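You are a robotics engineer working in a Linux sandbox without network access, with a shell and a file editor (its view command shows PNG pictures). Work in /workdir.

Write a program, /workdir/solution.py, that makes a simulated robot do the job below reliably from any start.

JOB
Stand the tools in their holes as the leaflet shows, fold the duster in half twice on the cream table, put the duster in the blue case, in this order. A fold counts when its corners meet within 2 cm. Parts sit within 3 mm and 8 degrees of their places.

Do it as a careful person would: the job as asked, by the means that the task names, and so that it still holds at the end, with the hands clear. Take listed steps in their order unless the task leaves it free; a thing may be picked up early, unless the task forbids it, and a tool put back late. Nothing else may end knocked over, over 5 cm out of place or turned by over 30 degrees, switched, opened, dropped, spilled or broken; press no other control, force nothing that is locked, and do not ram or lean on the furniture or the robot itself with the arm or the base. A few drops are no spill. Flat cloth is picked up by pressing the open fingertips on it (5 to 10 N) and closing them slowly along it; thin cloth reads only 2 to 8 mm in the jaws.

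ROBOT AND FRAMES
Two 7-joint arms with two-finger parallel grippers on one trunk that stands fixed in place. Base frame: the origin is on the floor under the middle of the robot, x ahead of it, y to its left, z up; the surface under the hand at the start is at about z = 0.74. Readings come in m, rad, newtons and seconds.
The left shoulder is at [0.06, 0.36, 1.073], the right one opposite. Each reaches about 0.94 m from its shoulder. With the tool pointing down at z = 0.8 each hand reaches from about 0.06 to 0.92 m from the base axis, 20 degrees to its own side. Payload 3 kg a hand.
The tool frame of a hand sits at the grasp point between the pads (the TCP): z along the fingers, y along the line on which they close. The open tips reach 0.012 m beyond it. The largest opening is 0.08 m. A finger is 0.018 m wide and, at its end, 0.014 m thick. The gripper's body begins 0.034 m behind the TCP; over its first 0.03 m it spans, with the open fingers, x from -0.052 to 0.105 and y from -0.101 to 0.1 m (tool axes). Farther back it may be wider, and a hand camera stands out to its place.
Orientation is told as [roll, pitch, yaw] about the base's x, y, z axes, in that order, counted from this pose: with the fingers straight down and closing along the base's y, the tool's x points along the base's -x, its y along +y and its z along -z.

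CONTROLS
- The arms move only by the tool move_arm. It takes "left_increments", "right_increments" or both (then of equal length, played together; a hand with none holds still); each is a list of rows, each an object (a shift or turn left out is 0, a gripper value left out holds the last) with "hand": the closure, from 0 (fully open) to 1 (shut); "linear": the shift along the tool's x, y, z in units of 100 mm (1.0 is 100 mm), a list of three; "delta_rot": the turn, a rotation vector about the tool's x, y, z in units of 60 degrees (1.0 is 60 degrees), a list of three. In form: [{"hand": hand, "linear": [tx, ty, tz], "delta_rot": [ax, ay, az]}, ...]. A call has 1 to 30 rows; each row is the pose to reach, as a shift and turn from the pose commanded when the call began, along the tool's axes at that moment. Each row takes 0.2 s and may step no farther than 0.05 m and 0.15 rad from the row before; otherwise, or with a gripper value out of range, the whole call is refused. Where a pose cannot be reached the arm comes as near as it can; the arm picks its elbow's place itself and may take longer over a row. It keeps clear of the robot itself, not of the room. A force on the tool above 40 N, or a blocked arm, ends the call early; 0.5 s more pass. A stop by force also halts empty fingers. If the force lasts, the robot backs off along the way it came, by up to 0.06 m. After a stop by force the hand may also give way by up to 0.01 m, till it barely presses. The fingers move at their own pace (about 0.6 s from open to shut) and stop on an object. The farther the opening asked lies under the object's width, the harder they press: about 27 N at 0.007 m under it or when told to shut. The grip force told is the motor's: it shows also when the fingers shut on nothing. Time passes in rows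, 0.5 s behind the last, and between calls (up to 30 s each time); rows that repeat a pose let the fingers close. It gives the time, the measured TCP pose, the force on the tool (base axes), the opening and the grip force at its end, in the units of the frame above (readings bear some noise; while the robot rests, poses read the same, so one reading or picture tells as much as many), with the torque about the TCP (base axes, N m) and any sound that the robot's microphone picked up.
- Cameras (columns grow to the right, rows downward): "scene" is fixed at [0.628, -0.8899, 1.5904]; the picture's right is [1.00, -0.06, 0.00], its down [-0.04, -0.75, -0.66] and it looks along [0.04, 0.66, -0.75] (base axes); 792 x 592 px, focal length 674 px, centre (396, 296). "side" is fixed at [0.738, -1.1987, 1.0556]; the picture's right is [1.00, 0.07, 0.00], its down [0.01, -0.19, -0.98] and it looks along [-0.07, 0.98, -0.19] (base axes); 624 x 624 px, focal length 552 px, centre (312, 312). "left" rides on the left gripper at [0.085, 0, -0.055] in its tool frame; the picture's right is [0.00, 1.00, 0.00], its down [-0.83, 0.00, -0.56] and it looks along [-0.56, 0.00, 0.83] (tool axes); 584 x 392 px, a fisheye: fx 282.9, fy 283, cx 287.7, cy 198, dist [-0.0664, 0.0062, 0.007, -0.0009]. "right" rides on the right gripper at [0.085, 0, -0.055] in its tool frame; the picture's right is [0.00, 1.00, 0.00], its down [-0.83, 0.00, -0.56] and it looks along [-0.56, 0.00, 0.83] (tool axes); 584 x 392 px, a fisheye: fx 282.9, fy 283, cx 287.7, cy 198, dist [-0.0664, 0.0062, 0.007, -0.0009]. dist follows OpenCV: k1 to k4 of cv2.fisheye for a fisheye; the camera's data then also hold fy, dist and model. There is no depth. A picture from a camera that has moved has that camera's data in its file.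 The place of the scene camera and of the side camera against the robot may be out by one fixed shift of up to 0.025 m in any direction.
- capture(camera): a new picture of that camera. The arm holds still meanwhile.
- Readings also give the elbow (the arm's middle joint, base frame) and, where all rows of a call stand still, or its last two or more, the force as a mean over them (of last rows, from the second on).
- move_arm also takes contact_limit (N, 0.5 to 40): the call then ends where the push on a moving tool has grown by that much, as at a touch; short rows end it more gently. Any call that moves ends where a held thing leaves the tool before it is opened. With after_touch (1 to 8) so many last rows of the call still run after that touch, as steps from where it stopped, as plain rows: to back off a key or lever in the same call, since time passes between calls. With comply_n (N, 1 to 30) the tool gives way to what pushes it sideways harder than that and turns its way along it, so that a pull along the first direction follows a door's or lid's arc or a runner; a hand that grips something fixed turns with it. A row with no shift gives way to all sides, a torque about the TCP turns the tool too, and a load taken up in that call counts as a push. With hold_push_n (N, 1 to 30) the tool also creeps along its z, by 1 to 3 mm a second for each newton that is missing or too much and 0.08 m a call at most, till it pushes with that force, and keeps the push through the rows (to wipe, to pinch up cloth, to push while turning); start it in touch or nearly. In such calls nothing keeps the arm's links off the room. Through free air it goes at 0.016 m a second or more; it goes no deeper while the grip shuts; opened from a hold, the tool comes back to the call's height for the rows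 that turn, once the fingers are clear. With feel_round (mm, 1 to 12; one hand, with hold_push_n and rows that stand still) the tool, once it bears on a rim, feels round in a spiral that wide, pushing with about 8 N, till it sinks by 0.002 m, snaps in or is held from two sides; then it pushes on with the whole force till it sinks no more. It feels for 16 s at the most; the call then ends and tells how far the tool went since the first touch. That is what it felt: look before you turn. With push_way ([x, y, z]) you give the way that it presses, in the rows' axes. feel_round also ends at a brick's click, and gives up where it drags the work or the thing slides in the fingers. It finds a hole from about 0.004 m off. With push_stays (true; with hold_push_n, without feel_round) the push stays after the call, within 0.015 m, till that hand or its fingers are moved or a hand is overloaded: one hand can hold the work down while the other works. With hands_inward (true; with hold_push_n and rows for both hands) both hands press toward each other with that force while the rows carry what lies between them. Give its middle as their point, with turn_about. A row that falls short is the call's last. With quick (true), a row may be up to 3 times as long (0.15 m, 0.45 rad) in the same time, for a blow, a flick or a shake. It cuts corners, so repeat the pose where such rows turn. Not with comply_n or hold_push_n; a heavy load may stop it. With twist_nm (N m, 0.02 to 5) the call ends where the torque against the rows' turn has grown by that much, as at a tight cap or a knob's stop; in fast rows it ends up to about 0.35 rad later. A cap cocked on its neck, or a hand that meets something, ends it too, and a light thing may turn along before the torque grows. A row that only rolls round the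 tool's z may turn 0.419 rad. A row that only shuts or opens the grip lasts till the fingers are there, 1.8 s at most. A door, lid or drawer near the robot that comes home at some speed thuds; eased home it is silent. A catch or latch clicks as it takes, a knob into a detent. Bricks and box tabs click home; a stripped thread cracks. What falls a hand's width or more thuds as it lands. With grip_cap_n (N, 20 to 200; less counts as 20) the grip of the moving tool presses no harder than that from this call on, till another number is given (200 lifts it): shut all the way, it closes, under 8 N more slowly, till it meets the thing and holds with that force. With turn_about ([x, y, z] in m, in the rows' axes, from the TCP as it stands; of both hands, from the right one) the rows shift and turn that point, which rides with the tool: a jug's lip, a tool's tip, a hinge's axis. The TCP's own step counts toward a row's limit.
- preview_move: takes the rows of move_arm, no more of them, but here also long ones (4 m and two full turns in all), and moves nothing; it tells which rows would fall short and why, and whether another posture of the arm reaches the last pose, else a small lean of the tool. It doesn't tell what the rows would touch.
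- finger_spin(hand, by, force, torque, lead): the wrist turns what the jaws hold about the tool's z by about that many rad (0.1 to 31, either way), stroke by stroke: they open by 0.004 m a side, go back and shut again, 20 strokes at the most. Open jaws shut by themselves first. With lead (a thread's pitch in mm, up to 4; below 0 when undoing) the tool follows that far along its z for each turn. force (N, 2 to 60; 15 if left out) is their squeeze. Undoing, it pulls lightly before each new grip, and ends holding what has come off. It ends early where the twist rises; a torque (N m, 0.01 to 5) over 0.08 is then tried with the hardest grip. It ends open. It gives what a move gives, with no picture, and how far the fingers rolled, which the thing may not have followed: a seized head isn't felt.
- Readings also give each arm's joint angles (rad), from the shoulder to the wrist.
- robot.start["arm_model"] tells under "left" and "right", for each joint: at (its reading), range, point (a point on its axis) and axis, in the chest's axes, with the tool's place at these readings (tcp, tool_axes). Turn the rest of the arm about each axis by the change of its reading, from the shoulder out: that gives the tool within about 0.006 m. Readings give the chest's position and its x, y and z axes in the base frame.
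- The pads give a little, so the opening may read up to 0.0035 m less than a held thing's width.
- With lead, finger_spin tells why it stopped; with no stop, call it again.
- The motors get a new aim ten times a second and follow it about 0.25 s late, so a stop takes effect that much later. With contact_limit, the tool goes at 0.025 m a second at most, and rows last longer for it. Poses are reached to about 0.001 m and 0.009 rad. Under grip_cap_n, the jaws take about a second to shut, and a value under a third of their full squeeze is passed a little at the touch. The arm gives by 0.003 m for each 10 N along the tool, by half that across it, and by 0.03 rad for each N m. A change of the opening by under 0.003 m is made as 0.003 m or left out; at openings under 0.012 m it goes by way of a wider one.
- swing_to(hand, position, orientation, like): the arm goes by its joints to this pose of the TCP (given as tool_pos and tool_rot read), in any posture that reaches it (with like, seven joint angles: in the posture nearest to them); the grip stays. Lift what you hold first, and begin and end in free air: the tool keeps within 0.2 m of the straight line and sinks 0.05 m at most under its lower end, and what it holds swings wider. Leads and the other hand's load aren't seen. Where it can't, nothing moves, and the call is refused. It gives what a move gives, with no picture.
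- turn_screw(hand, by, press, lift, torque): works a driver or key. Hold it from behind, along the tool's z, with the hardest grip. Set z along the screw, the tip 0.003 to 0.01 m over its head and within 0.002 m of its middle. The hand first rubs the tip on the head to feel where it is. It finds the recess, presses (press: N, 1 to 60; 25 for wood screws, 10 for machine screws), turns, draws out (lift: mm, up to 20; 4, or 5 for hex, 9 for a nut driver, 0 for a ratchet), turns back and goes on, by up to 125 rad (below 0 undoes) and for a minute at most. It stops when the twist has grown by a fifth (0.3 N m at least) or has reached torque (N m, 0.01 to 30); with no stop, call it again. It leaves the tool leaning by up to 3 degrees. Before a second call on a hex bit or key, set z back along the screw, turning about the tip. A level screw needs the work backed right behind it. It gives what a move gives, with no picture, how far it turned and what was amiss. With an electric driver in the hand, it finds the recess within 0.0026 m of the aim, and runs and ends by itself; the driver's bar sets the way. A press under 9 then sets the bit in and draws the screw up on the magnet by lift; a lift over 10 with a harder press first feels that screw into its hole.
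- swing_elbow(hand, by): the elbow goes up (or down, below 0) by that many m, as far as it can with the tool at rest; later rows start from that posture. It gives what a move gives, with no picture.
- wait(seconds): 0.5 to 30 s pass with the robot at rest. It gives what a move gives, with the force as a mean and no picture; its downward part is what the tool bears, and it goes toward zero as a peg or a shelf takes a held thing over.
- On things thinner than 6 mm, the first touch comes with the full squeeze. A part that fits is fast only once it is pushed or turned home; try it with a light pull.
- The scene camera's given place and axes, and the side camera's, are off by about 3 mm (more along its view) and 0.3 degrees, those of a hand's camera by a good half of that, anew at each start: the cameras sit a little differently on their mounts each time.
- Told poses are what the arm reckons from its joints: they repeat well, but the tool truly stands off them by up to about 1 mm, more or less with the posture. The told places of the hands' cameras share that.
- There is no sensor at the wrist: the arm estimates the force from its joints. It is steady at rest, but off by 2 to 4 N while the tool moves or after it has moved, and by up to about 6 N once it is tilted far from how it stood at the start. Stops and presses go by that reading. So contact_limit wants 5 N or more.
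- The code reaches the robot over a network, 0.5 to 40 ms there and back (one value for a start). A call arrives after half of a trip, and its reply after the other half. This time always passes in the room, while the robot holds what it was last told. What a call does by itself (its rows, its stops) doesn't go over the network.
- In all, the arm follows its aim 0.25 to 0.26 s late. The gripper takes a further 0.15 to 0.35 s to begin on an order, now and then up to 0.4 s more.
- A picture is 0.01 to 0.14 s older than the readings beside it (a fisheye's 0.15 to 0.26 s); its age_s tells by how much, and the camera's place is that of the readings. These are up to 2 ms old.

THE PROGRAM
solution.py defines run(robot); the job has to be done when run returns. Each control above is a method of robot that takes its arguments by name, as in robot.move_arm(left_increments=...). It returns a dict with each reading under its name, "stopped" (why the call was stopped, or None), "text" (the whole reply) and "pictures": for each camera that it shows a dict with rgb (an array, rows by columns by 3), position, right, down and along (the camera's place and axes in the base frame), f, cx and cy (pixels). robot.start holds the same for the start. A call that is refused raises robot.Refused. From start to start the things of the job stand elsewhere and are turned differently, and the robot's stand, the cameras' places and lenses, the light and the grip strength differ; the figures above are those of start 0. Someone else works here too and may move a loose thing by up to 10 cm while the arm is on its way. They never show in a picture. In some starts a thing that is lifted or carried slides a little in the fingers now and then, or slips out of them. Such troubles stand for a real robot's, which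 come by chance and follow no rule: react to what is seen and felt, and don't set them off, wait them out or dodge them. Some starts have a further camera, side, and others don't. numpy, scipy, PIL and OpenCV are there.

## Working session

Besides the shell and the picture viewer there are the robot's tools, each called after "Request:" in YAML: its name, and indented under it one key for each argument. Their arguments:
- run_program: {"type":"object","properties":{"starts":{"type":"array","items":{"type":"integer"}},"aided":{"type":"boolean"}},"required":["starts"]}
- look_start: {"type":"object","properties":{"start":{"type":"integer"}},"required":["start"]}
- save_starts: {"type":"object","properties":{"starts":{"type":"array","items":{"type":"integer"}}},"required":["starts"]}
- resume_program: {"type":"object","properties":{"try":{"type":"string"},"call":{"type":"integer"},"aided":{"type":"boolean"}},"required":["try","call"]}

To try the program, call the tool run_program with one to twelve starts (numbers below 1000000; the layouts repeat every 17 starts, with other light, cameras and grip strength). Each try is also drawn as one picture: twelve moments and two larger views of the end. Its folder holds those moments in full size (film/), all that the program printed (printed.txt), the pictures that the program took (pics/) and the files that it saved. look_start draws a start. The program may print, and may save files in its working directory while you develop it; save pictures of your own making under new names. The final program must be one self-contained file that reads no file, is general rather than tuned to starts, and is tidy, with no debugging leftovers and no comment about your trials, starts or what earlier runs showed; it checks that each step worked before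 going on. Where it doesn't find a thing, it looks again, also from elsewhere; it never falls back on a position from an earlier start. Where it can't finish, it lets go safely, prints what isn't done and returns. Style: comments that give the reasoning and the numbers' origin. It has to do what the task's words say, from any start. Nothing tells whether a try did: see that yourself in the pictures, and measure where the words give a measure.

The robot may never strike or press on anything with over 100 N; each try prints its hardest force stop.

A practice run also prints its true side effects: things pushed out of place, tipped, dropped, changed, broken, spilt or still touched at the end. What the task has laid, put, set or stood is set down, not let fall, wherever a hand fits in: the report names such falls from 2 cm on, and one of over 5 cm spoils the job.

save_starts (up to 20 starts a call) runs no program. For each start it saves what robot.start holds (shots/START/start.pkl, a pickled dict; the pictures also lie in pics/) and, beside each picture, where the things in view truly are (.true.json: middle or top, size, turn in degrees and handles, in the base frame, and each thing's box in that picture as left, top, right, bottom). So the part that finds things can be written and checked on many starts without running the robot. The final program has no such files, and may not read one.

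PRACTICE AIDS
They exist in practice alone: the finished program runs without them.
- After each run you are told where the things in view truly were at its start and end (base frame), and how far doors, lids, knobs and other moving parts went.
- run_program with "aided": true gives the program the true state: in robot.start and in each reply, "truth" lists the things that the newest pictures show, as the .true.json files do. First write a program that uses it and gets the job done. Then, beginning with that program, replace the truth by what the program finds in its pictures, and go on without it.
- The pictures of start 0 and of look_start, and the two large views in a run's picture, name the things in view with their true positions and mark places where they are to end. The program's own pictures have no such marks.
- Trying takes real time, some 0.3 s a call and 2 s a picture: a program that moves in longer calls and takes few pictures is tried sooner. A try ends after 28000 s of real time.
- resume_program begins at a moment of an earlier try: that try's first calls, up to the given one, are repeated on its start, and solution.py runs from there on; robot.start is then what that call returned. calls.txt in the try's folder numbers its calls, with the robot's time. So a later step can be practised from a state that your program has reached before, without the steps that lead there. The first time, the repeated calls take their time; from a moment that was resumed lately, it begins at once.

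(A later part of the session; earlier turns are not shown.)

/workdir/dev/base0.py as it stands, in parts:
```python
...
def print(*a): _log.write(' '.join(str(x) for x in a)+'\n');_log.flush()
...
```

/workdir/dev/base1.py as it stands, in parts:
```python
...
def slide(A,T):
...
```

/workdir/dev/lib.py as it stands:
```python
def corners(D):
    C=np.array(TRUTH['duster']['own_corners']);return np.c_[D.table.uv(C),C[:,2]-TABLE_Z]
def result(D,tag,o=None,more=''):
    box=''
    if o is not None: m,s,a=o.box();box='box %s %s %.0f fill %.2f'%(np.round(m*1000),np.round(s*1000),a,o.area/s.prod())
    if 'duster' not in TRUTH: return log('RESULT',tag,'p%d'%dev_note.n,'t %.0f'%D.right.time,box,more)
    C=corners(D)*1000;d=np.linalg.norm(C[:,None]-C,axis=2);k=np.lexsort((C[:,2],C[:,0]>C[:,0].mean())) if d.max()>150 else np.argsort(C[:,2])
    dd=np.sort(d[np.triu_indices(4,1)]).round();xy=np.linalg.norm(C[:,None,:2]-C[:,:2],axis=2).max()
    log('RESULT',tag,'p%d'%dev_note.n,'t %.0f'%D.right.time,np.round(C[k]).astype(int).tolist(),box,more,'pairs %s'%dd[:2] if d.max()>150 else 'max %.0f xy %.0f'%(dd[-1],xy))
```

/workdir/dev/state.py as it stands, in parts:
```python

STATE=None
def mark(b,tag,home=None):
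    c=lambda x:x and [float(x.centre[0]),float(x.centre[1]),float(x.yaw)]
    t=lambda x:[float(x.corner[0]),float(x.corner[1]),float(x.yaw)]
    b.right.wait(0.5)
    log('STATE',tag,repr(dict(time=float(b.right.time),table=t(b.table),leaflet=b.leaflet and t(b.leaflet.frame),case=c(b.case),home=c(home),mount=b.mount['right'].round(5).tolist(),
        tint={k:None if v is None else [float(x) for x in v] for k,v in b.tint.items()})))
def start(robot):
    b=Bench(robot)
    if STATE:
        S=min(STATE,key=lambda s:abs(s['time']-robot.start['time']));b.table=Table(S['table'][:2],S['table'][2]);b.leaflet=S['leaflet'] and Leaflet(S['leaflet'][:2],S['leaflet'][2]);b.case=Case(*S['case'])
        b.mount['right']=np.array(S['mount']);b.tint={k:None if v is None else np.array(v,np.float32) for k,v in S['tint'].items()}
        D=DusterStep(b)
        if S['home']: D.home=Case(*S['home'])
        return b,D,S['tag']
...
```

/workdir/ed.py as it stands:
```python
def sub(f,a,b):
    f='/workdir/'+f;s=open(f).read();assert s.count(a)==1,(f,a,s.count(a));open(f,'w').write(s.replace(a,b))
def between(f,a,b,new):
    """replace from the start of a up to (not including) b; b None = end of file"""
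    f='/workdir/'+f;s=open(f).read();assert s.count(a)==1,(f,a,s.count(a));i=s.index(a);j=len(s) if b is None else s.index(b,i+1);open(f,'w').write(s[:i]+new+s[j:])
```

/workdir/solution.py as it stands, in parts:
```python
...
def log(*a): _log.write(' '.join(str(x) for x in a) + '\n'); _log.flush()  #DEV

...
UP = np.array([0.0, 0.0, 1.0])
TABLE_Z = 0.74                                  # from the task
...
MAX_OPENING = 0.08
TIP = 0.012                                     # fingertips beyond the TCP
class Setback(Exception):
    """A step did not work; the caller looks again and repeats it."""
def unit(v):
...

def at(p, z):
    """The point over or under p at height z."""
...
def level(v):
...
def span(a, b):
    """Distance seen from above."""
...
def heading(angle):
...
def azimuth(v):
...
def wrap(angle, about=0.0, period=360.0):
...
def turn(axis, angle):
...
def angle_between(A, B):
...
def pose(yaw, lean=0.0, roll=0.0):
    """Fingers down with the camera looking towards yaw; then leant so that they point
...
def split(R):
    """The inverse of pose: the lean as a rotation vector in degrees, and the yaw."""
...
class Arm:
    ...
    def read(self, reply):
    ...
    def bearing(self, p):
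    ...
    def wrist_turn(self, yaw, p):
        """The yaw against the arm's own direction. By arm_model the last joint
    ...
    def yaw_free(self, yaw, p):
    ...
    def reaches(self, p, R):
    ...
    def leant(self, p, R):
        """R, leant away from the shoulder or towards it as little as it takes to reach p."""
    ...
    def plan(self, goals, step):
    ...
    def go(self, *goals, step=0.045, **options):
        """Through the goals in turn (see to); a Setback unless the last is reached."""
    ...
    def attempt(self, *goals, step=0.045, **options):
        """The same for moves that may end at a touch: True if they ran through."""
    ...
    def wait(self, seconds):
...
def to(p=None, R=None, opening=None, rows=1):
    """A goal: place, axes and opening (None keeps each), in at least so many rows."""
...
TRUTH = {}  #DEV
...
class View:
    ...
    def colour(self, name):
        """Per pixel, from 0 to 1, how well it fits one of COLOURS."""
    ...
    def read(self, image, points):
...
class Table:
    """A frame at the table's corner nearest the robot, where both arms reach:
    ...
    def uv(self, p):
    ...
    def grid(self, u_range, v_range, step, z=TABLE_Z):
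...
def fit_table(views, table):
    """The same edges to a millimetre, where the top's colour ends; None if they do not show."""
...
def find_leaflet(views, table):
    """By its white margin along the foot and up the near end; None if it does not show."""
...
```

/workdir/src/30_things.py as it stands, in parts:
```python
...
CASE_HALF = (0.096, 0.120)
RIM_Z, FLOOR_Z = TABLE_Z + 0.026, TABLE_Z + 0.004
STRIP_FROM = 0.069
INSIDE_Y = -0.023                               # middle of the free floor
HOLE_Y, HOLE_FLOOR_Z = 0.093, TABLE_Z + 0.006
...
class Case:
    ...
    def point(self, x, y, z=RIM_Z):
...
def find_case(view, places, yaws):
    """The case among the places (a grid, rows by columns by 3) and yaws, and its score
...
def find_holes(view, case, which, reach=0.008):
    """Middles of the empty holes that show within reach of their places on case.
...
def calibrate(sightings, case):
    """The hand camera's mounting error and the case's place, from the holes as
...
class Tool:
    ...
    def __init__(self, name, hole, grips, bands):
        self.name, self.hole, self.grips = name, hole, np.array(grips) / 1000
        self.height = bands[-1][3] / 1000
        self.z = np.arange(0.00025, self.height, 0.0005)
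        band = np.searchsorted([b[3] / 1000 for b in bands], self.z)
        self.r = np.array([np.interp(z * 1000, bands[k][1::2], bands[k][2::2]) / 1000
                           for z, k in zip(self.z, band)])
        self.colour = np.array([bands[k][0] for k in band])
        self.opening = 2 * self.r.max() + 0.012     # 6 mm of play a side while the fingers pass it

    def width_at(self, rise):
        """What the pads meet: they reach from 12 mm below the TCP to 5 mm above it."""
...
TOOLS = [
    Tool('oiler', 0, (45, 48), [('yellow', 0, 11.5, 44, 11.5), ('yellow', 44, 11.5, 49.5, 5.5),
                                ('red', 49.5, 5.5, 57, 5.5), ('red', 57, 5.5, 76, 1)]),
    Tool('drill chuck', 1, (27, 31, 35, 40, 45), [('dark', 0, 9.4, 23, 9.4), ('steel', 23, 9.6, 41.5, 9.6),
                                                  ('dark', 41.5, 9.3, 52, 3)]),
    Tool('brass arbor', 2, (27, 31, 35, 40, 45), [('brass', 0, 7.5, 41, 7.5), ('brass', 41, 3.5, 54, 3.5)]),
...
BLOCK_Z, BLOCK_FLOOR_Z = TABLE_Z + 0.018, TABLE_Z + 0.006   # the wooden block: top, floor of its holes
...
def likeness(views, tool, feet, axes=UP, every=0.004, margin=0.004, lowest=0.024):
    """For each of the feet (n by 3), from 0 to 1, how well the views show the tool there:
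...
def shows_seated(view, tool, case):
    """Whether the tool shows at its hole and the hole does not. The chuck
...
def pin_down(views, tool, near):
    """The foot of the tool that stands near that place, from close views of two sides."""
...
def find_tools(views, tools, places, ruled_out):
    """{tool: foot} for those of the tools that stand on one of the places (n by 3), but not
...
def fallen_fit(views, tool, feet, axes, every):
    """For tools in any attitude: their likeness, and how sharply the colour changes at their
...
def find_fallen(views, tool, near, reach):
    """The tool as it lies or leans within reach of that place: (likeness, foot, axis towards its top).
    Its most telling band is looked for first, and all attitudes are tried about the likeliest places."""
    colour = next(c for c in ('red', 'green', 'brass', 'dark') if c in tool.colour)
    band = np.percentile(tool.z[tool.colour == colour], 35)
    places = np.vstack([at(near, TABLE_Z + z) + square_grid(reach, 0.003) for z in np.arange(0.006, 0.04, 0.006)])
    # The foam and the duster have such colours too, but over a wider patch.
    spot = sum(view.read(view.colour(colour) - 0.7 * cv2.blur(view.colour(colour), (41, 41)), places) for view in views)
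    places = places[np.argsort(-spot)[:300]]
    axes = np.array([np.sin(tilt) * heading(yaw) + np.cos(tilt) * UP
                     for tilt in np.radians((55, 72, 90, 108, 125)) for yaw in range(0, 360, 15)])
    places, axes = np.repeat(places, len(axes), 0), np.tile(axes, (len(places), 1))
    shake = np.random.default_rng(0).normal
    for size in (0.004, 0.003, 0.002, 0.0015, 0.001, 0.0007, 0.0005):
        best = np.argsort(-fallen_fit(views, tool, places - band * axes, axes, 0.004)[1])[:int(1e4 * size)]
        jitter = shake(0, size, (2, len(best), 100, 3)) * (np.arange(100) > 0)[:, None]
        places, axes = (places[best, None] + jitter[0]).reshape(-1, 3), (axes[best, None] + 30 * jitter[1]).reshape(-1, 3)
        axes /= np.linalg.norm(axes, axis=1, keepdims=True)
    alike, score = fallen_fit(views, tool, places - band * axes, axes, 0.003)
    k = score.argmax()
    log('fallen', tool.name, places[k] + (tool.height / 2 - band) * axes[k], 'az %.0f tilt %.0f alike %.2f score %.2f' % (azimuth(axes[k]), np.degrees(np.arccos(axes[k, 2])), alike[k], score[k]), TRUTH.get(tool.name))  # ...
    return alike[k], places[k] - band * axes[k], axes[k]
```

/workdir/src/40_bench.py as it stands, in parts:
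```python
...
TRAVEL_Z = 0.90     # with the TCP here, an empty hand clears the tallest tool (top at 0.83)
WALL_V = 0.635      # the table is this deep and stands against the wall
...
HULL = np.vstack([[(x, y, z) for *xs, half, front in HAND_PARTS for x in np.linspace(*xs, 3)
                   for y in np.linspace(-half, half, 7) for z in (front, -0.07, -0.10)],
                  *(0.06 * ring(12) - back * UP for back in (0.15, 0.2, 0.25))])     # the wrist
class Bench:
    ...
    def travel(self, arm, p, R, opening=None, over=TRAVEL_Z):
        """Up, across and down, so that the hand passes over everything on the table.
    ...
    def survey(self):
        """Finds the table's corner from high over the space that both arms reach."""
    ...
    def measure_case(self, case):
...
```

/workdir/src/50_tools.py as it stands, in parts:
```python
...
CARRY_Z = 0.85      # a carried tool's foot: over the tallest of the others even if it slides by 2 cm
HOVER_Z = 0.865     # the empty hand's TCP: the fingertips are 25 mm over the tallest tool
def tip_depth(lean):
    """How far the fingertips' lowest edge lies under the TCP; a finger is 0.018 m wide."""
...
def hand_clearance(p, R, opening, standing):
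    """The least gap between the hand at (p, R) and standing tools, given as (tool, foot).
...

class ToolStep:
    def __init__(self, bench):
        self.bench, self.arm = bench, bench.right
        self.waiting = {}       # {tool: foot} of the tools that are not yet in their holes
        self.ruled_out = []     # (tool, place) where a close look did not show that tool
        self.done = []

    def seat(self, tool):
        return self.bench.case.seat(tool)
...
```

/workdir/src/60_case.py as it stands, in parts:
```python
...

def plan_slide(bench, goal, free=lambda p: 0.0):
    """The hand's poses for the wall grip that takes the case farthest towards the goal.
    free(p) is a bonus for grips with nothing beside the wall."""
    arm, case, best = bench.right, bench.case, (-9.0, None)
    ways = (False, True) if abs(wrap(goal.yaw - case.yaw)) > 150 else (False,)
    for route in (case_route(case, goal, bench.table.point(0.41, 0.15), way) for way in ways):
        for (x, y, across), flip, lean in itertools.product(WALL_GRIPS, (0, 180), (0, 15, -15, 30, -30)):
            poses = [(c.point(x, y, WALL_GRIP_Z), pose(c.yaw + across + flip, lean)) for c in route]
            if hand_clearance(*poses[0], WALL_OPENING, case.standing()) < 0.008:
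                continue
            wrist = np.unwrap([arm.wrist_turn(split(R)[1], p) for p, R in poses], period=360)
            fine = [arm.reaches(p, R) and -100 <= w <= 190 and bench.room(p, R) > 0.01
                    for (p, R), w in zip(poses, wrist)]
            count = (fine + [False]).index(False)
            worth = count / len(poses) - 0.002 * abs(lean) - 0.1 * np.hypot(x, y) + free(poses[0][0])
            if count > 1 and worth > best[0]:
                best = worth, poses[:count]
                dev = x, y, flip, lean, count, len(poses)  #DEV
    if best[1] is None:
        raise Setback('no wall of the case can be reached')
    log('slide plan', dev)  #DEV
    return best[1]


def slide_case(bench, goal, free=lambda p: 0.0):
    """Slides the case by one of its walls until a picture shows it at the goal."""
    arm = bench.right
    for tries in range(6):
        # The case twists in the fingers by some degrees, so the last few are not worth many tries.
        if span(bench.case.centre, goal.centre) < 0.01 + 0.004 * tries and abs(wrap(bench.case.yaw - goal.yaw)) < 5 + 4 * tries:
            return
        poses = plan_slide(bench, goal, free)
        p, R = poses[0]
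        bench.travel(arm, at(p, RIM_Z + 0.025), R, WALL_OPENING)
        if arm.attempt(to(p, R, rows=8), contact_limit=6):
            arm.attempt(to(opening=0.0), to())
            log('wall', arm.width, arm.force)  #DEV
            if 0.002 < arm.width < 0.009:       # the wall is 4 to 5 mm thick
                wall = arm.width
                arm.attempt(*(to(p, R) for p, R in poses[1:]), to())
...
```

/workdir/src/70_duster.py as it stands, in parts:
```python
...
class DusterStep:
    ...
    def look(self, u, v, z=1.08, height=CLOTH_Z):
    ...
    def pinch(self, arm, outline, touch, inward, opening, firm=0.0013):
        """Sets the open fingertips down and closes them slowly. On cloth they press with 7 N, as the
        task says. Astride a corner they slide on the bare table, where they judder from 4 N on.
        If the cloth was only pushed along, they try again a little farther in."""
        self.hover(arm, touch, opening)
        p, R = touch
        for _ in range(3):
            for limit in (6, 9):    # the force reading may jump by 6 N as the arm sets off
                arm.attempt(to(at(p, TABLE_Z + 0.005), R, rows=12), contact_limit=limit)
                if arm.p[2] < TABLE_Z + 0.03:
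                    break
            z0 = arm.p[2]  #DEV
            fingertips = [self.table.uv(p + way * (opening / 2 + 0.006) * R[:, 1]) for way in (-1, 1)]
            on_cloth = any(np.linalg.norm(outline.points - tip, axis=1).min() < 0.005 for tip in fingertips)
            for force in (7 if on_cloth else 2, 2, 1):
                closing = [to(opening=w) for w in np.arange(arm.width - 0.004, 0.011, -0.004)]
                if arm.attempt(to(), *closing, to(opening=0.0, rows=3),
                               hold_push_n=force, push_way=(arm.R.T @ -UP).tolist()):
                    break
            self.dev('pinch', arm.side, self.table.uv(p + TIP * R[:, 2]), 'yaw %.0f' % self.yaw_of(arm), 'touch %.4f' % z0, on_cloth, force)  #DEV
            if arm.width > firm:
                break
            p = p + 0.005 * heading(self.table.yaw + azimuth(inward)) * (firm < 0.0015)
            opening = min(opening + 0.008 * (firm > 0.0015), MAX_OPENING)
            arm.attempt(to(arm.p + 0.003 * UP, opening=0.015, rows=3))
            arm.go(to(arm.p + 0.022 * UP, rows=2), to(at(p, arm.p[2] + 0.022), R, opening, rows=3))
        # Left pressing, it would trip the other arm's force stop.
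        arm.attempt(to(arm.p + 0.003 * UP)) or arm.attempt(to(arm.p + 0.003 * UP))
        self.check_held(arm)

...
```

```bash
cd /workdir; cp src/50_tools.py dev/old50.py; cat > /tmp/a.py <<'EOF'
from ed import *
f='src/60_case.py'
sub(f,'''def plan_slide(bench, goal, free=lambda p: 0.0):
    """The hand's poses for the wall grip that takes the case farthest towards the goal.
    free(p) is a bonus for grips with nothing beside the wall."""''','''def plan_slide(bench, goal):
    """The hand's poses for the wall grip that takes the case farthest towards the goal.
    The wall at -x is the last choice: the duster's open edges come to lie along it."""''')
sub(f,"+ free(poses[0][0])","- 0.05 * (x < -0.09)")
sub(f,"def slide_case(bench, goal, free=lambda p: 0.0):","def slide_case(bench, goal):")
sub(f,"plan_slide(bench, goal, free)","plan_slide(bench, goal)")

f='src/30_things.py'
sub(f,'''        self.opening = 2 * self.r.max() + 0.012     # 6 mm of play a side while the fingers pass it
''','''        self.opening = 2 * self.r.max() + 0.012     # 6 mm of play a side while the fingers pass it
        self.slope = np.max((self.r[1:] - self.r[0]) / self.z[1:])      # of its axis when it lies on the table
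''')
sub(f,"for tilt in np.radians((55, 72, 90, 108, 125)) for yaw in range(0, 360, 15)])","for tilt in np.radians((18, 37, 55, 72, 90, 108, 125)) for yaw in range(0, 360, 15)])")

f='src/50_tools.py'
between(f,'class ToolStep:',None,'''class Hold:
    """How a tool sits in the hand when it hangs upright: the TCP's height over
    its foot, the hand's lean, and how far the TCP stands ahead of its axis."""

    def __init__(self, rise, lean, ahead=0.0):
        self.rise, self.lean, self.ahead = rise, lean, ahead

    def hand(self, foot, yaw):
        """The hand's pose that brings the tool's foot to that place."""
        return foot + self.rise * UP + self.ahead * heading(yaw), pose(yaw, self.lean)


def meets_palm(tool, rise, lean):
    """Whether the tool's top would, held so. The palm begins 0.034 m behind the TCP."""
    return (tool.height - rise) * np.cos(np.radians(lean)) + tool.r[-1] * abs(np.sin(np.radians(lean))) > 0.0315


class ToolStep:
    def __init__(self, bench):
        self.bench, self.arm = bench, bench.right
        self.waiting = {}       # {tool: place} of the tools that are not yet in their holes
        self.ruled_out = []     # (tool, place) where that tool turned out not to be
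        self.touched = set()    # tools that may no longer stand
        self.missed = []        # poses at which the hand did not get a fallen tool
        self.taken = None       # the hand's pose where it took the tool that it holds
        self.done = []

    def seat(self, tool):
        return self.bench.case.seat(tool)

    def others(self, tool):
        return [(t, self.seat(t)) for t in self.done] + [item for item in self.waiting.items() if item[0] is not tool]

    # -- finding a tool

    def overview(self, du, dv):
        """Views from three sides of the tools' part of the table, shifted by (du, dv)."""
        table = self.bench.table
        return [self.bench.look(table.point(u + du, v + dv, z), table.yaw + yaw, lean) for u, v, z, yaw, lean in
                ((-0.02, 0.31, 1.02, 0, -10), (0.14, 0.22, 1.05, 90, -15), (0.30, 0.29, 1.04, 180, -10))]

    def search(self, shift=0.0):
        """Finds the standing tools that are still to be moved; returns the views."""
        bench, table = self.bench, self.bench.table
        views = self.overview(shift, shift)
        bench.table = fit_table(views, table) or table
        bench.leaflet = find_leaflet(views, table) or bench.leaflet
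        places = table.grid((0.003, 0.42), (0.003, WALL_V), 0.003).reshape(-1, 3)
        for tool in self.done:
            places = places[np.linalg.norm((places - self.seat(tool))[:, :2], axis=1) > 0.018]
        self.waiting = find_tools(views, [t for t in TOOLS if t not in self.done], places, self.ruled_out)
        return views

    def hints(self, tool):
        """Places at which to look closely, the likeliest first, and whether the tool may lie there."""
        if tool in self.waiting:
            yield self.waiting[tool], tool in self.touched
        table = self.bench.table
        for shift in (0.0, 0.02):
            views, middle = self.search(shift), table.point(0.2, 0.3)
            if tool in self.waiting:
                yield self.waiting[tool], False
            if shift:       # it may have rolled along the table
                views, middle = self.overview(0.3, -0.12), table.point(0.5, 0.2)
            alike, foot, axis = find_fallen(views, tool, middle, 0.3)
            if alike > 0.45:
                yield foot + tool.height / 2 * axis, True

    def close_views(self, tool, near):
        """Two views at a right angle from over that place, which shows between the fingers.
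        The second is taken with the hand turned as it is likely to grip."""
        bench, arm, p = self.bench, self.arm, at(near, HOVER_Z)

        def nearest(wanted, period):
            clear = [a for a in range(0, 360, 10) if arm.yaw_free(a, p) and bench.room(p, arm.leant(p, pose(a))) > 0.008]
            return min(clear or [arm.bearing(p)],
                       key=lambda a: abs(wrap(a - wanted, 0, period)) + 0.02 * abs(arm.wrist_turn(a, p) - 45))

        grip = self.plan_grip(tool, at(near, TABLE_Z))
        views, last_yaw = [], nearest(grip[1] if grip else arm.bearing(p), 360)
        for yaw in (nearest(last_yaw + 90, 180), last_yaw):
            bench.travel(arm, p, arm.leant(p, pose(yaw)), MAX_OPENING, over=HOVER_Z)
            views.append(bench.view(arm))
        return views

    def locate(self, tool):
        """The tool's foot, its axis towards the top, and the close views that show it so."""
        for hint, may_lie in self.hints(tool):
            near = hint
            for _ in range(2):
                views = self.close_views(tool, near)
                foot = pin_down(views, tool, near)
                alike = [likeness([view], tool, foot[None], UP, 0.002, 0.002)[0] for view in views]
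                log('pin', tool.name, foot, np.round(alike, 2), TRUTH.get(tool.name, {}).get('centre'))  #DEV
                found = [(foot, UP)] if np.mean(alike) > 0.6 and min(alike) > 0.3 else []
                if may_lie:
                    alike, foot, axis = find_fallen(views, tool, near, 0.08)
                    found += [(foot, axis)] if alike > 0.6 and axis[2] < 0.985 else []
                if not found:
                    break
                foot, axis = max(found, key=lambda f: fallen_fit(views, tool, f[0][None], f[1][None], 0.003)[1][0])
                seen_at, near = near, foot + tool.height / 2 * axis
                if span(near, seen_at) < 0.025:     # farther off, a finger may have hidden part of it
                    return foot, axis, views
            self.ruled_out.append((tool, hint))
        raise Setback(f'the {tool.name} was not found')

    # -- planning the grip

    def best_yaw(self, tool, foot, hold, bonus=lambda yaw: 0):
        """The yaw that leaves the hand the most room with the tool's foot at that place, as
        (worth, yaw). 5 mm are room enough; beyond that an easy wrist counts for more."""
        bench, arm, others, best = self.bench, self.arm, self.others(tool), (-1.0, None)
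        for yaw in range(0, 360, 10):
            p, R = hold.hand(foot, yaw)
            if arm.yaw_free(yaw, p) and arm.reaches(p, R) and arm.reaches(p + 0.05 * UP, R):
                worth = min(hand_clearance(p, R, tool.opening, others), 0.005,
                            bench.room(p, R) - 0.003, bench.room(at(p, CARRY_Z + 0.045), R) - 0.003)
                worth += bonus(yaw) - 3e-6 * abs(arm.wrist_turn(yaw, p) - 30)
                best = max(best, (worth, yaw), key=lambda b: b[0])
        return best

    def plan_release(self, tool, hold):
        """(worth, yaw, the foot's height) at the hole. The tool goes home, or as far as the fingertips
        allow; where the hand is cramped it is let go 10 mm deep and sinks the other 10 itself."""
        seat = self.seat(tool)

        def hole_in_sight(yaw):
            """The camera, behind the hand, should not have a seated tool before the hole."""
            return -0.0015 * any(unit(seat - self.seat(t)) @ heading(yaw) > 0.75 for t in self.done)

        plans = []
        for foot_z, cost in ((HOLE_FLOOR_Z, 0.0), (RIM_Z - 0.010, 0.001)):
            z = max(foot_z, RIM_Z + tip_depth(hold.lean) + 0.001 - hold.rise)
            worth, yaw = self.best_yaw(tool, at(seat, z), hold, hole_in_sight)
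            plans.append((worth - cost, yaw, z))
            if worth > 0.004:
                break
        return max(plans, key=lambda plan: plan[0])

    def plan_grip(self, tool, foot):
        """How to take a standing tool so that the hand clears its neighbours both there and at
        its hole: (hold, yaw), or None. The hand leans only about the line on which it closes,
        which leaves the tool upright. A deep grip is best: it outlasts a slide."""
        best = (-0.5, None)
        for lean, rise in itertools.product((0, 10, -10, 20, -20, 30, -30, -40), tool.grips):
            hold, cost = Hold(rise, lean), 0.25 * (rise - tool.grips[0]) + 3e-5 * abs(lean)
            if meets_palm(tool, rise, lean) or 0.022 - cost < best[0]:      # no grip is worth more than 0.022
                continue
            pick, yaw = self.best_yaw(tool, foot, hold)
            place = self.plan_release(tool, hold)[0]
            worth = pick + place + 4 * min(pick, place, 0.003) - cost
            if worth > best[0]:
                best = worth, (hold, yaw)
                dev = rise, lean, yaw, pick, place  #DEV
        best[1] and log('grip', tool.name, '%.3f %d %d room %.4f %.4f' % dev)  #DEV
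        return best[1]

    # -- taking a tool

    def grip(self, tool, low, high):
        """Shuts the hand and checks that what it holds is between so and so wide."""
        arm = self.arm
        self.touched.add(tool)
        arm.attempt(to(opening=0.0), to())
        log('grasp', arm.width, arm.p, arm.force)  #DEV
        if not low < arm.width < high:
            raise Setback(f'the {tool.name} is not between the pads')
        self.taken = arm.p, arm.R
        self.waiting.pop(tool, None)

    def lift(self, tool, z):
        arm = self.arm
        up = at(arm.p, z)
        arm.attempt(to(arm.p + 0.02 * UP, rows=3), to(arm.p + 0.05 * UP), to(up, arm.leant(up, arm.R)), step=0.03)
        self.check_held(tool)

    def check_held(self, tool):
        if self.arm.width < 0.003:      # the thinnest part of any tool reads 0.006
            raise Setback(f'the {tool.name} has slipped out')

    def pick_standing(self, tool, foot):
        bench, arm = self.bench, self.arm
        self.waiting[tool], plan = foot, self.plan_grip(tool, foot)
        if plan is None:
            raise Setback(f'the {tool.name} is out of reach')
        hold, yaw = plan
        p, R = hold.hand(foot, yaw)
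        bench.travel(arm, at(p, HOVER_Z + 0.01), arm.leant(at(p, HOVER_Z + 0.01), R), tool.opening, over=HOVER_Z)
        arm.go(to(at(p, foot[2] + tool.height + 0.022), R, rows=3))
        # A fingertip may come down on the block or the case; the grip is then that much higher.
        slow = at(p, max(p[2], RIM_Z + tip_depth(hold.lean) + 0.004))
        if not arm.attempt(to(slow, R, rows=8), to(p, R, rows=1 + int((slow[2] - p[2]) / 0.003)), contact_limit=6):
            log('touch', arm.p - p, arm.force)  #DEV
            if arm.p[2] - foot[2] > tool.grips[-1]:
                self.touched.add(tool)
                raise Setback(f'the hand met something over the {tool.name}')
            p = at(p, arm.p[2] + 0.002)
        arm.attempt(to(p, R))
        hold.rise = arm.p[2] - foot[2]
        self.ruled_out.append((tool, foot))     # either it is taken now or it never stood here
        self.grip(tool, tool.width_at(hold.rise) - 0.004, tool.width_at(hold.rise) + 0.003)
        self.ruled_out.pop()
        self.lift(tool, CARRY_Z + hold.rise)
        return hold

    def ground(self, points, views):
        """The height of the table, the case or the block under the points; 0 beside the table."""
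        case = self.bench.case
        xy = Table(case.centre, case.yaw).uv(points)
        beyond = (abs(xy) - CASE_HALF).max(-1)
        block = np.max([view.read(view.colour('block'), points * [1, 1, 0] + BLOCK_Z * UP) for view in views], axis=0)
        return np.select([(beyond < -0.007) & (xy[:, 1] < STRIP_FROM - 0.002), beyond < 0.002, block > 0.7,
                          self.bench.table.uv(points).min(-1) > -0.003], [FLOOR_Z, RIM_Z, BLOCK_Z, TABLE_Z], 0.0)

    def plan_fallen(self, tool, foot, axis, views):
        """How to take a tool that lies or leans: (TCP, axes, opening, hold). The hold is None unless
        the hand can then bring it upright. At its hole the hand may lean from -40 to 25 degrees, so for
        a lying tool it has to start from 50, which leaves the camera room only before the table's edge."""
        bench, arm, best = self.bench, self.arm, (-0.02, None)
        tilt = np.degrees(np.arccos(axis[2]))
        well_known = tilt < 40 or foot[2] == TABLE_Z + tool.r[0]
        for skew, lean, rise in itertools.product((0, 180, 20, 200, -20, 160, 90, -90), (0, 10, -10, -20, -35, 25, 50),
                                                  (*tool.grips[:2], tool.height / 2, tool.height / 3)):
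            endwise = abs(skew) == 90       # the way to get one that lies along a wall
            if endwise and (tool.height > 0.074 or rise != tool.height / 2 or abs(axis[2]) > 0.2):
                continue
            opening = min(tool.height + 0.014, MAX_OPENING) if endwise else tool.opening + 0.004 + 0.006 * (skew % 180 > 0)
            yaw, aim = azimuth(axis) + skew, foot + rise * axis
            R = pose(yaw, lean)
            tips = np.array([(x, side * (opening / 2 + y), TIP) for x in (-0.009, 0.009)
                             for y in (0, 0.007, 0.014) for side in (-1, 1)]) @ R.T
            p = aim + UP * max(0, (self.ground(aim + tips, views) - (aim + tips)[:, 2]).max() + 0.0005)
            if not (arm.yaw_free(yaw, p) and arm.reaches(p, R) and arm.reaches(p + 0.05 * UP, R)):
                continue
            hull, cover = p + HULL @ R.T, aim[2] - (p[2] - tip_depth(lean))     # the pads reach so far under its axis
            room = min(hand_clearance(p, R, opening, self.others(tool)), bench.room(p, R) - 0.003,
                       (hull[:, 2] - self.ground(hull, views)).min() - 0.003,
                       0.03 - max(-(np.array([foot, foot + tool.height * axis]) - p) @ R[:, 2]))
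            upright = lean + tilt * (1 if skew == 0 else -1)
            direct = skew in (0, 180) and well_known and -42 < upright < 25 and rise in tool.grips and room > 0
            again = sum(span(p, q) < 0.008 and angle_between(R, S) < 15 for q, S in self.missed)
            worth = (min(cover, 0.004) + 2 * min(room, 0.004) + 0.01 * direct - 0.015 * again - 0.003 * endwise
                     - 0.001 * (skew % 90 > 0) - 3e-5 * abs(lean) - 0.03 * abs(rise - tool.height / 2))
            if worth > best[0] and room > -0.003:
                hang = pose(yaw, upright) @ R.T @ (p - foot)
                best = worth, (p, R, opening, Hold(hang[2], upright, hang @ heading(yaw)) if direct else None)
                dev = skew, lean, rise, cover, room, direct  #DEV
        if best[1] is None:
            raise Setback(f'the hand cannot get at the fallen {tool.name}')
        log('fallen grip', tool.name, 'skew %d lean %d rise %.3f cover %.4f room %.4f %s' % dev)  #DEV
        return best[1]

    def free_edge(self):
        """The place along the table's front edge with the most bare table round it."""
        bench, table = self.bench, self.bench.table
        view = bench.look(table.point(0.45, 0.0, 1.1), table.yaw + 90)

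        def worth(u):
            lane = table.grid((u - 0.04, u + 0.04), (0.004, 0.09), 0.004)
            to_case = (abs(Table(bench.case.centre, bench.case.yaw).uv(table.point(u, 0.03))) - CASE_HALF).max()
            return view.read(view.colour('table'), lane).mean() + 5 * min(to_case, 0.11) - 0.3 * abs(u - 0.45)

        return max(np.arange(0.30, 0.63, 0.02), key=worth)

    def pick_fallen(self, tool, foot, axis, views):
        """Returns the hold; or None after it has only laid the tool at the table's front
        edge, pointing away from it, where a second grip can bring it upright."""
        bench, arm, table = self.bench, self.arm, self.bench.table
        middle = self.waiting[tool] = foot + tool.height / 2 * axis
        # Flat on the table, its shape tells its height and slope better than the pictures do.
        if abs(axis[2]) < 0.25 and middle[2] < TABLE_Z + tool.r.max() + 0.004 and self.ground(middle[None], views) == TABLE_Z:
            axis = unit(unit(level(axis)) + tool.slope * UP)
            foot = at(middle - tool.height / 2 * axis, TABLE_Z + tool.r[0])
        p, R, opening, hold = self.plan_fallen(tool, foot, axis, views)
        edge = None if hold else self.free_edge()
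        self.missed.append((p, R))
        bench.travel(arm, at(p, HOVER_Z + 0.01), arm.leant(at(p, HOVER_Z + 0.01), R), opening, over=HOVER_Z + 0.01)
        arm.go(to(at(p, RIM_Z + 0.045), R, rows=3))
        if not arm.attempt(to(p, R, rows=14), contact_limit=6):
            log('touch', arm.p - p, arm.force)  #DEV
            arm.attempt(to(arm.p + 0.001 * UP))
        if hold and arm.p[2] > p[2] + 0.003:
            raise Setback(f'the hand met something over the {tool.name}')
        self.grip(tool, 0.004, opening - 0.002)
        self.missed.pop()
        self.lift(tool, CARRY_Z + (hold.rise if hold else 0.05))
        if hold:
            return hold
        # The jaws have set it square with the hand. If the wrist cannot turn far enough, the next grip does the rest.
        skew = 90 * round(wrap(azimuth(axis) - split(R)[1]) / 90)
        place = table.point(edge, 0.008 + tool.height - (p - foot) @ axis, TABLE_Z + TIP + 0.0005)
        yaw = min((a for a in table.yaw + np.arange(0, 360, 10) if arm.yaw_free(a, place)),
                  key=lambda a: abs(wrap(a + skew - table.yaw + 90)))
        lean = np.clip(np.round(split(R)[0] @ heading(split(R)[1] - 90)) + np.degrees(np.arcsin(axis[2])) * np.cos(np.radians(skew)), -20, 15)
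        R = arm.leant(place, pose(yaw, lean))
        log('lay', edge, skew, wrap(yaw + skew - table.yaw + 90), lean)  #DEV
        bench.travel(arm, at(place, TABLE_Z + 0.065), R)
        self.check_held(tool)
        arm.attempt(to(place, R, rows=14), contact_limit=5)
        arm.attempt(to(opening=arm.width + 0.004, rows=6))      # between the fingers it comes to rest
        arm.wait(1)
        self.waiting[tool] = table.point(edge, 0.008 + tool.height / 2)
        self.let_go(tool)
        return None

    # -- standing it in its hole

    def sight_hole(self, tool, hold, yaw):
        """Hovers over the tool's hole and measures it afresh: the case may have been moved.
        The farther the hand leans back, the farther ahead it has to be for the camera to see past it."""
        bench, arm = self.bench, self.arm
        hole = bench.case.holes()[tool.hole]
        for ahead in 0.001 * max(-hold.lean - 10, 0) + np.array([0, 0.03]):
            over, R = hold.hand(at(hole, CARRY_Z), yaw)
            if bench.room(over + ahead * heading(yaw), R) > 0.003:
                over = over + ahead * heading(yaw)
            bench.travel(arm, over, arm.leant(over, R), over=over[2])
            self.check_held(tool)
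            holes = find_holes(bench.view(arm), bench.case, [t.hole for t in TOOLS if t not in self.done])
            log('holes', {k: np.round((h - bench.case.holes()[k])[:2] * 1000, 1) for k, h in holes.items()})  #DEV
            T = TRUTH.get(tool.name); T and log('inhand', tool.name.split()[-1], np.round((arm.p - hold.rise * UP - hold.ahead * heading(yaw) + tool.height / 2 * UP - T['centre']) * 1000, 1), T['tilt'], arm.width)  #DEV
            if tool.hole in holes:
                bench.case.centre += level(holes[tool.hole] - hole)
                return holes[tool.hole]
        return None

    def insert(self, tool, hold, yaw, hole, lowest):
        """Lowers the held tool into the hole, its foot to the lowest height. True if it was felt to go in."""
        arm = self.arm

        def foot_at(z, rows=1):
            return to(*hold.hand(at(hole, z), yaw), rows=rows)

        arm.go(to(at(foot_at(0)[0], arm.p[2])), foot_at(RIM_Z + 0.035, 2))     # a tool that has slid hangs lower
        arm.attempt(foot_at(RIM_Z + 0.008, 6), foot_at(RIM_Z - 0.004, 5), foot_at(lowest, 5), contact_limit=5)
        stop = arm.p[2] - hold.rise
        log('down', 'foot %.4f' % stop, arm.force, arm.width, (arm.p - hole)[:2])  #DEV
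        if stop < RIM_Z - 0.007 or arm.width < 0.003:
            return arm.width > 0.003
        arm.attempt(to(rows=10), hold_push_n=6, feel_round=5 if hold.ahead else 3, push_way=(arm.R.T @ -UP).tolist())
        log('feel', 'foot %.4f' % (arm.p[2] - hold.rise), arm.force, arm.width, (arm.p - hole)[:2], arm.stopped)  #DEV
        return arm.p[2] - hold.rise < stop - 0.007

    def let_go(self, tool):
        arm, self.taken = self.arm, None
        arm.attempt(to(opening=min(max(tool.opening, arm.width + 0.006), MAX_OPENING)), to(), to())
        up = at(arm.p, max(HOVER_Z + 0.01, arm.p[2] + 0.05))
        arm.attempt(to(arm.p + 0.045 * UP, rows=3), to(up, arm.leant(up, arm.R)), to(opening=MAX_OPENING))

    def missing(self, tools):
        """Those of the tools that do not show in their holes, in slanting views from either side of the strip."""
        bench, arm = self.bench, self.arm
        if not bench.measure_case(bench.case):
            bench.find_case()
        over = at(bench.case.holes().mean(0), TRAVEL_Z)
        for yaw in sorted((bench.case.yaw + 90, bench.case.yaw - 90), key=lambda a: abs(arm.wrist_turn(a, over) - 45)):
            if tools and arm.yaw_free(yaw, over):
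                bench.travel(arm, over, arm.leant(over, pose(yaw)), MAX_OPENING)
                view = bench.view(arm)
                tools = [tool for tool in tools if not shows_seated(view, tool, bench.case)]
                log('not seated', [t.name for t in tools])  #DEV
        return tools

    # -- the step as a whole

    def move(self, tool):
        for _ in range(4):
            foot, axis, views = self.locate(tool)
            hold = self.pick_standing(tool, foot) if axis is UP else self.pick_fallen(tool, foot, axis, views)
            if hold:
                break
        else:
            raise Setback(f'the {tool.name} could not be brought upright')
        dev_hook(self, tool, hold)  #DEV
        for _ in range(3):
            _, yaw, lowest = self.plan_release(tool, hold)
            yaw = self.arm.bearing(self.seat(tool)) if yaw is None else yaw
            hole = self.sight_hole(tool, hold, yaw)
            if hole is not None:
                break
            log('CASE LOST')  #DEV
            self.bench.find_case()
        else:
            raise Setback(f'the hole for the {tool.name} does not show')
        felt = self.insert(tool, hold, yaw, hole, lowest)
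        self.let_go(tool)
        # A tool that has slid in the fingers stops early although it is home; a picture tells.
        if not felt and self.missing([tool]):
            self.waiting[tool] = hole
            raise Setback(f'the {tool.name} did not go into its hole')
        self.done.append(tool)

    def put_back(self, tool):
        """After a setback a tool that is still held goes back to where it was taken.
        One that has slipped out lies near the hand, which stops when that happens."""
        arm = self.arm
        if self.taken:
            p, R = self.taken
            if arm.width > 0.003:
                try:
                    self.bench.travel(arm, p + 0.05 * UP, R, over=CARRY_Z + 0.06)
                    arm.attempt(to(p, R, rows=14), contact_limit=5)
                except Setback:
                    arm.attempt(to(at(arm.p, p[2]), rows=30), contact_limit=5)
            self.waiting[tool] = at(arm.p, TABLE_Z)
        self.let_go(tool)

    def run(self):
        """A tool that gives trouble waits until the others have had their turn."""
        self.search()
        for _ in range(3):
            for tool, _ in itertools.product(TOOLS, range(3)):
                try:
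                    if tool not in self.done:
                        self.move(tool)
                except Setback as setback:
                    log('SETBACK %.0f' % self.arm.time, setback)  #DEV
                    self.put_back(tool)
            missing = self.missing(TOOLS)
            log('FINAL', [t.name for t in missing])  #DEV
            if not missing:
                return
            self.waiting.update({tool: self.seat(tool) for tool in missing if tool in self.done})
            self.done = [tool for tool in TOOLS if tool not in missing]
        raise Setback('not in their holes: ' + ', '.join(tool.name for tool in missing))


def dev_hook(step, tool, hold): pass  #DEV
''')
EOF
python - < /tmp/a.py
cat > src/90_main.py <<'EOF'


# ----------------------------------------------------------------------------
# The job
# ----------------------------------------------------------------------------

def insist(action, bench, tries=3):
    """Repeats an action that begins by looking, with the hands cleared in between."""
    for left in reversed(range(tries)):
        try:
            return action()
        except Setback as setback:
            log('INSIST', setback)  #DEV
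            if not left:
                raise
            clear_hands(bench)


def clear_hands(bench):
    """Both hands open and rise. The steps lay down what they hold before they give up."""
    for arm in (bench.right, bench.left):
        try:
            if arm.width < 0.015:
                arm.attempt(to(opening=0.024, rows=4))
            arm.rise()
            arm.attempt(to(opening=MAX_OPENING))
        except Setback as setback:
            print(f'The {arm.side} hand may not be clear: {setback}.')


def run(robot):
    bench = Bench(robot)
    to_do = ['stand the tools in their holes', 'fold the duster twice and put it in the case',
             'slide the case back to its place']
    try:
        insist(bench.get_bearings, bench)
        ToolStep(bench).run()
        to_do.pop(0)
        duster = DusterStep(bench)
        mark(bench, 'tools', duster.home)  #DEV
        insist(duster.make_room, bench)
        mark(bench, 'room', duster.home)  #DEV
        duster.run()
        to_do.pop(0)
        insist(duster.return_case, bench)
        print('The tools stand in their holes, and the duster lies folded in the case.')
    except Setback as setback:
        print(f'Stopped: {setback}. Not done: {"; ".join(to_do)}.')
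    clear_hands(bench)
EOF
cat > /tmp/a.py <<'EOF'
from ed import *
f='src/40_bench.py'
s=open(f).read()
s+='''
    def get_bearings(self):
        self.find_case(self.survey())
        self.calibrate()
'''
open(f,'w').write(s)
f='src/70_duster.py'
s=open(f).read()
s+='''
    def return_case(self):
        """The case goes back to where it stood, and the duster is to lie in it as before."""
        bench = self.bench
        if not bench.measure_case(bench.case):
            bench.find_case()
        slide_case(bench, self.home)
        self.look(*self.table.uv(bench.case.point(0, INSIDE_Y)), 1.0, FLOOR_Z + 0.008); result(self, 'home')  #DEV
'''
open(f,'w').write(s)
sub(f,'''        arm.attempt(to(arm.p + 0.003 * UP)) or arm.attempt(to(arm.p + 0.003 * UP))
''','''        if not arm.attempt(to(arm.p + 0.003 * UP)):
            arm.attempt(to(arm.p + 0.003 * UP))
''')
EOF
python - < /tmp/a.py
cat > build.sh <<'EOF'
#!/bin/bash
# build.sh [dev main]  -> solution.py (with #DEV lines); build.sh final -> without them
cd /workdir
if [ "$1" = final ]; then cat src/*.py | grep -v '#DEV$' | cat -s | python -c "
import sys,re
s=sys.stdin.read()
s=re.sub(r'\n+(\n(?:def|class) |\n# -{20,}\n# )',r'\n\n\1',s)
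print(s.strip())" > solution.py
elif [ -n "$1" ]; then cat src/*.py dev/state.py $1 > solution.py
else cat src/*.py dev/state.py dev/lib.py > solution.py; fi
python -c "import ast;ast.parse(open('solution.py').read())"
EOF
cat > dev/m22.py <<'EOF'
# practice: drop each tool once on purpose, tilted, somewhere between its place and its hole
_dropped=set()
def dev_hook(step,tool,hold):
    if tool in _dropped or tool.name not in DROP: return
    _dropped.add(tool);arm=step.arm;rng=np.random.default_rng(int(abs(step.bench.case.yaw)*100)+tool.hole)
    s=rng.uniform(0,1) if rng.random()<0.5 else 0.0
    p=at(arm.p+s*level(step.seat(tool)-arm.p),arm.p[2]);log('DROP',tool.name,'s %.2f'%s,step.bench.table.uv(p))
    arm.attempt(to(p,turn(heading(rng.uniform(0,360)),12)@arm.R));arm.attempt(to(opening=0.04),to(),to(opening=0.0),to())
    step.check_held(tool)
def run(robot):
    global DROP
    b=Bench(robot);b.get_bearings();k=int(abs(b.case.yaw))%3
    DROP=[t.name for t in TOOLS[k::3]]
    try: ToolStep(b).run();log('TOOLS DONE',b.right.time)
    except Setback as e: log('GAVE UP',e)
    clear_hands(b)
EOF
./build.sh "dev/lib.py dev/m22.py"; python -m pyflakes solution.py 2>&1 | head
```

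```text
python3.13: No module named pyflakes
```

```bash
cd /workdir; cat > /tmp/a.py <<'EOF'
from ed import *
f='src/50_tools.py'
sub(f,"found += [(foot, axis)] if alike > 0.6 and axis[2] < 0.985 else []","found += [(foot, axis)] if alike > 0.6 and not (found and axis[2] > 0.9) else []")
EOF
python - < /tmp/a.py; ./build.sh "dev/lib.py dev/m22.py"
```

```text
(no output)
```

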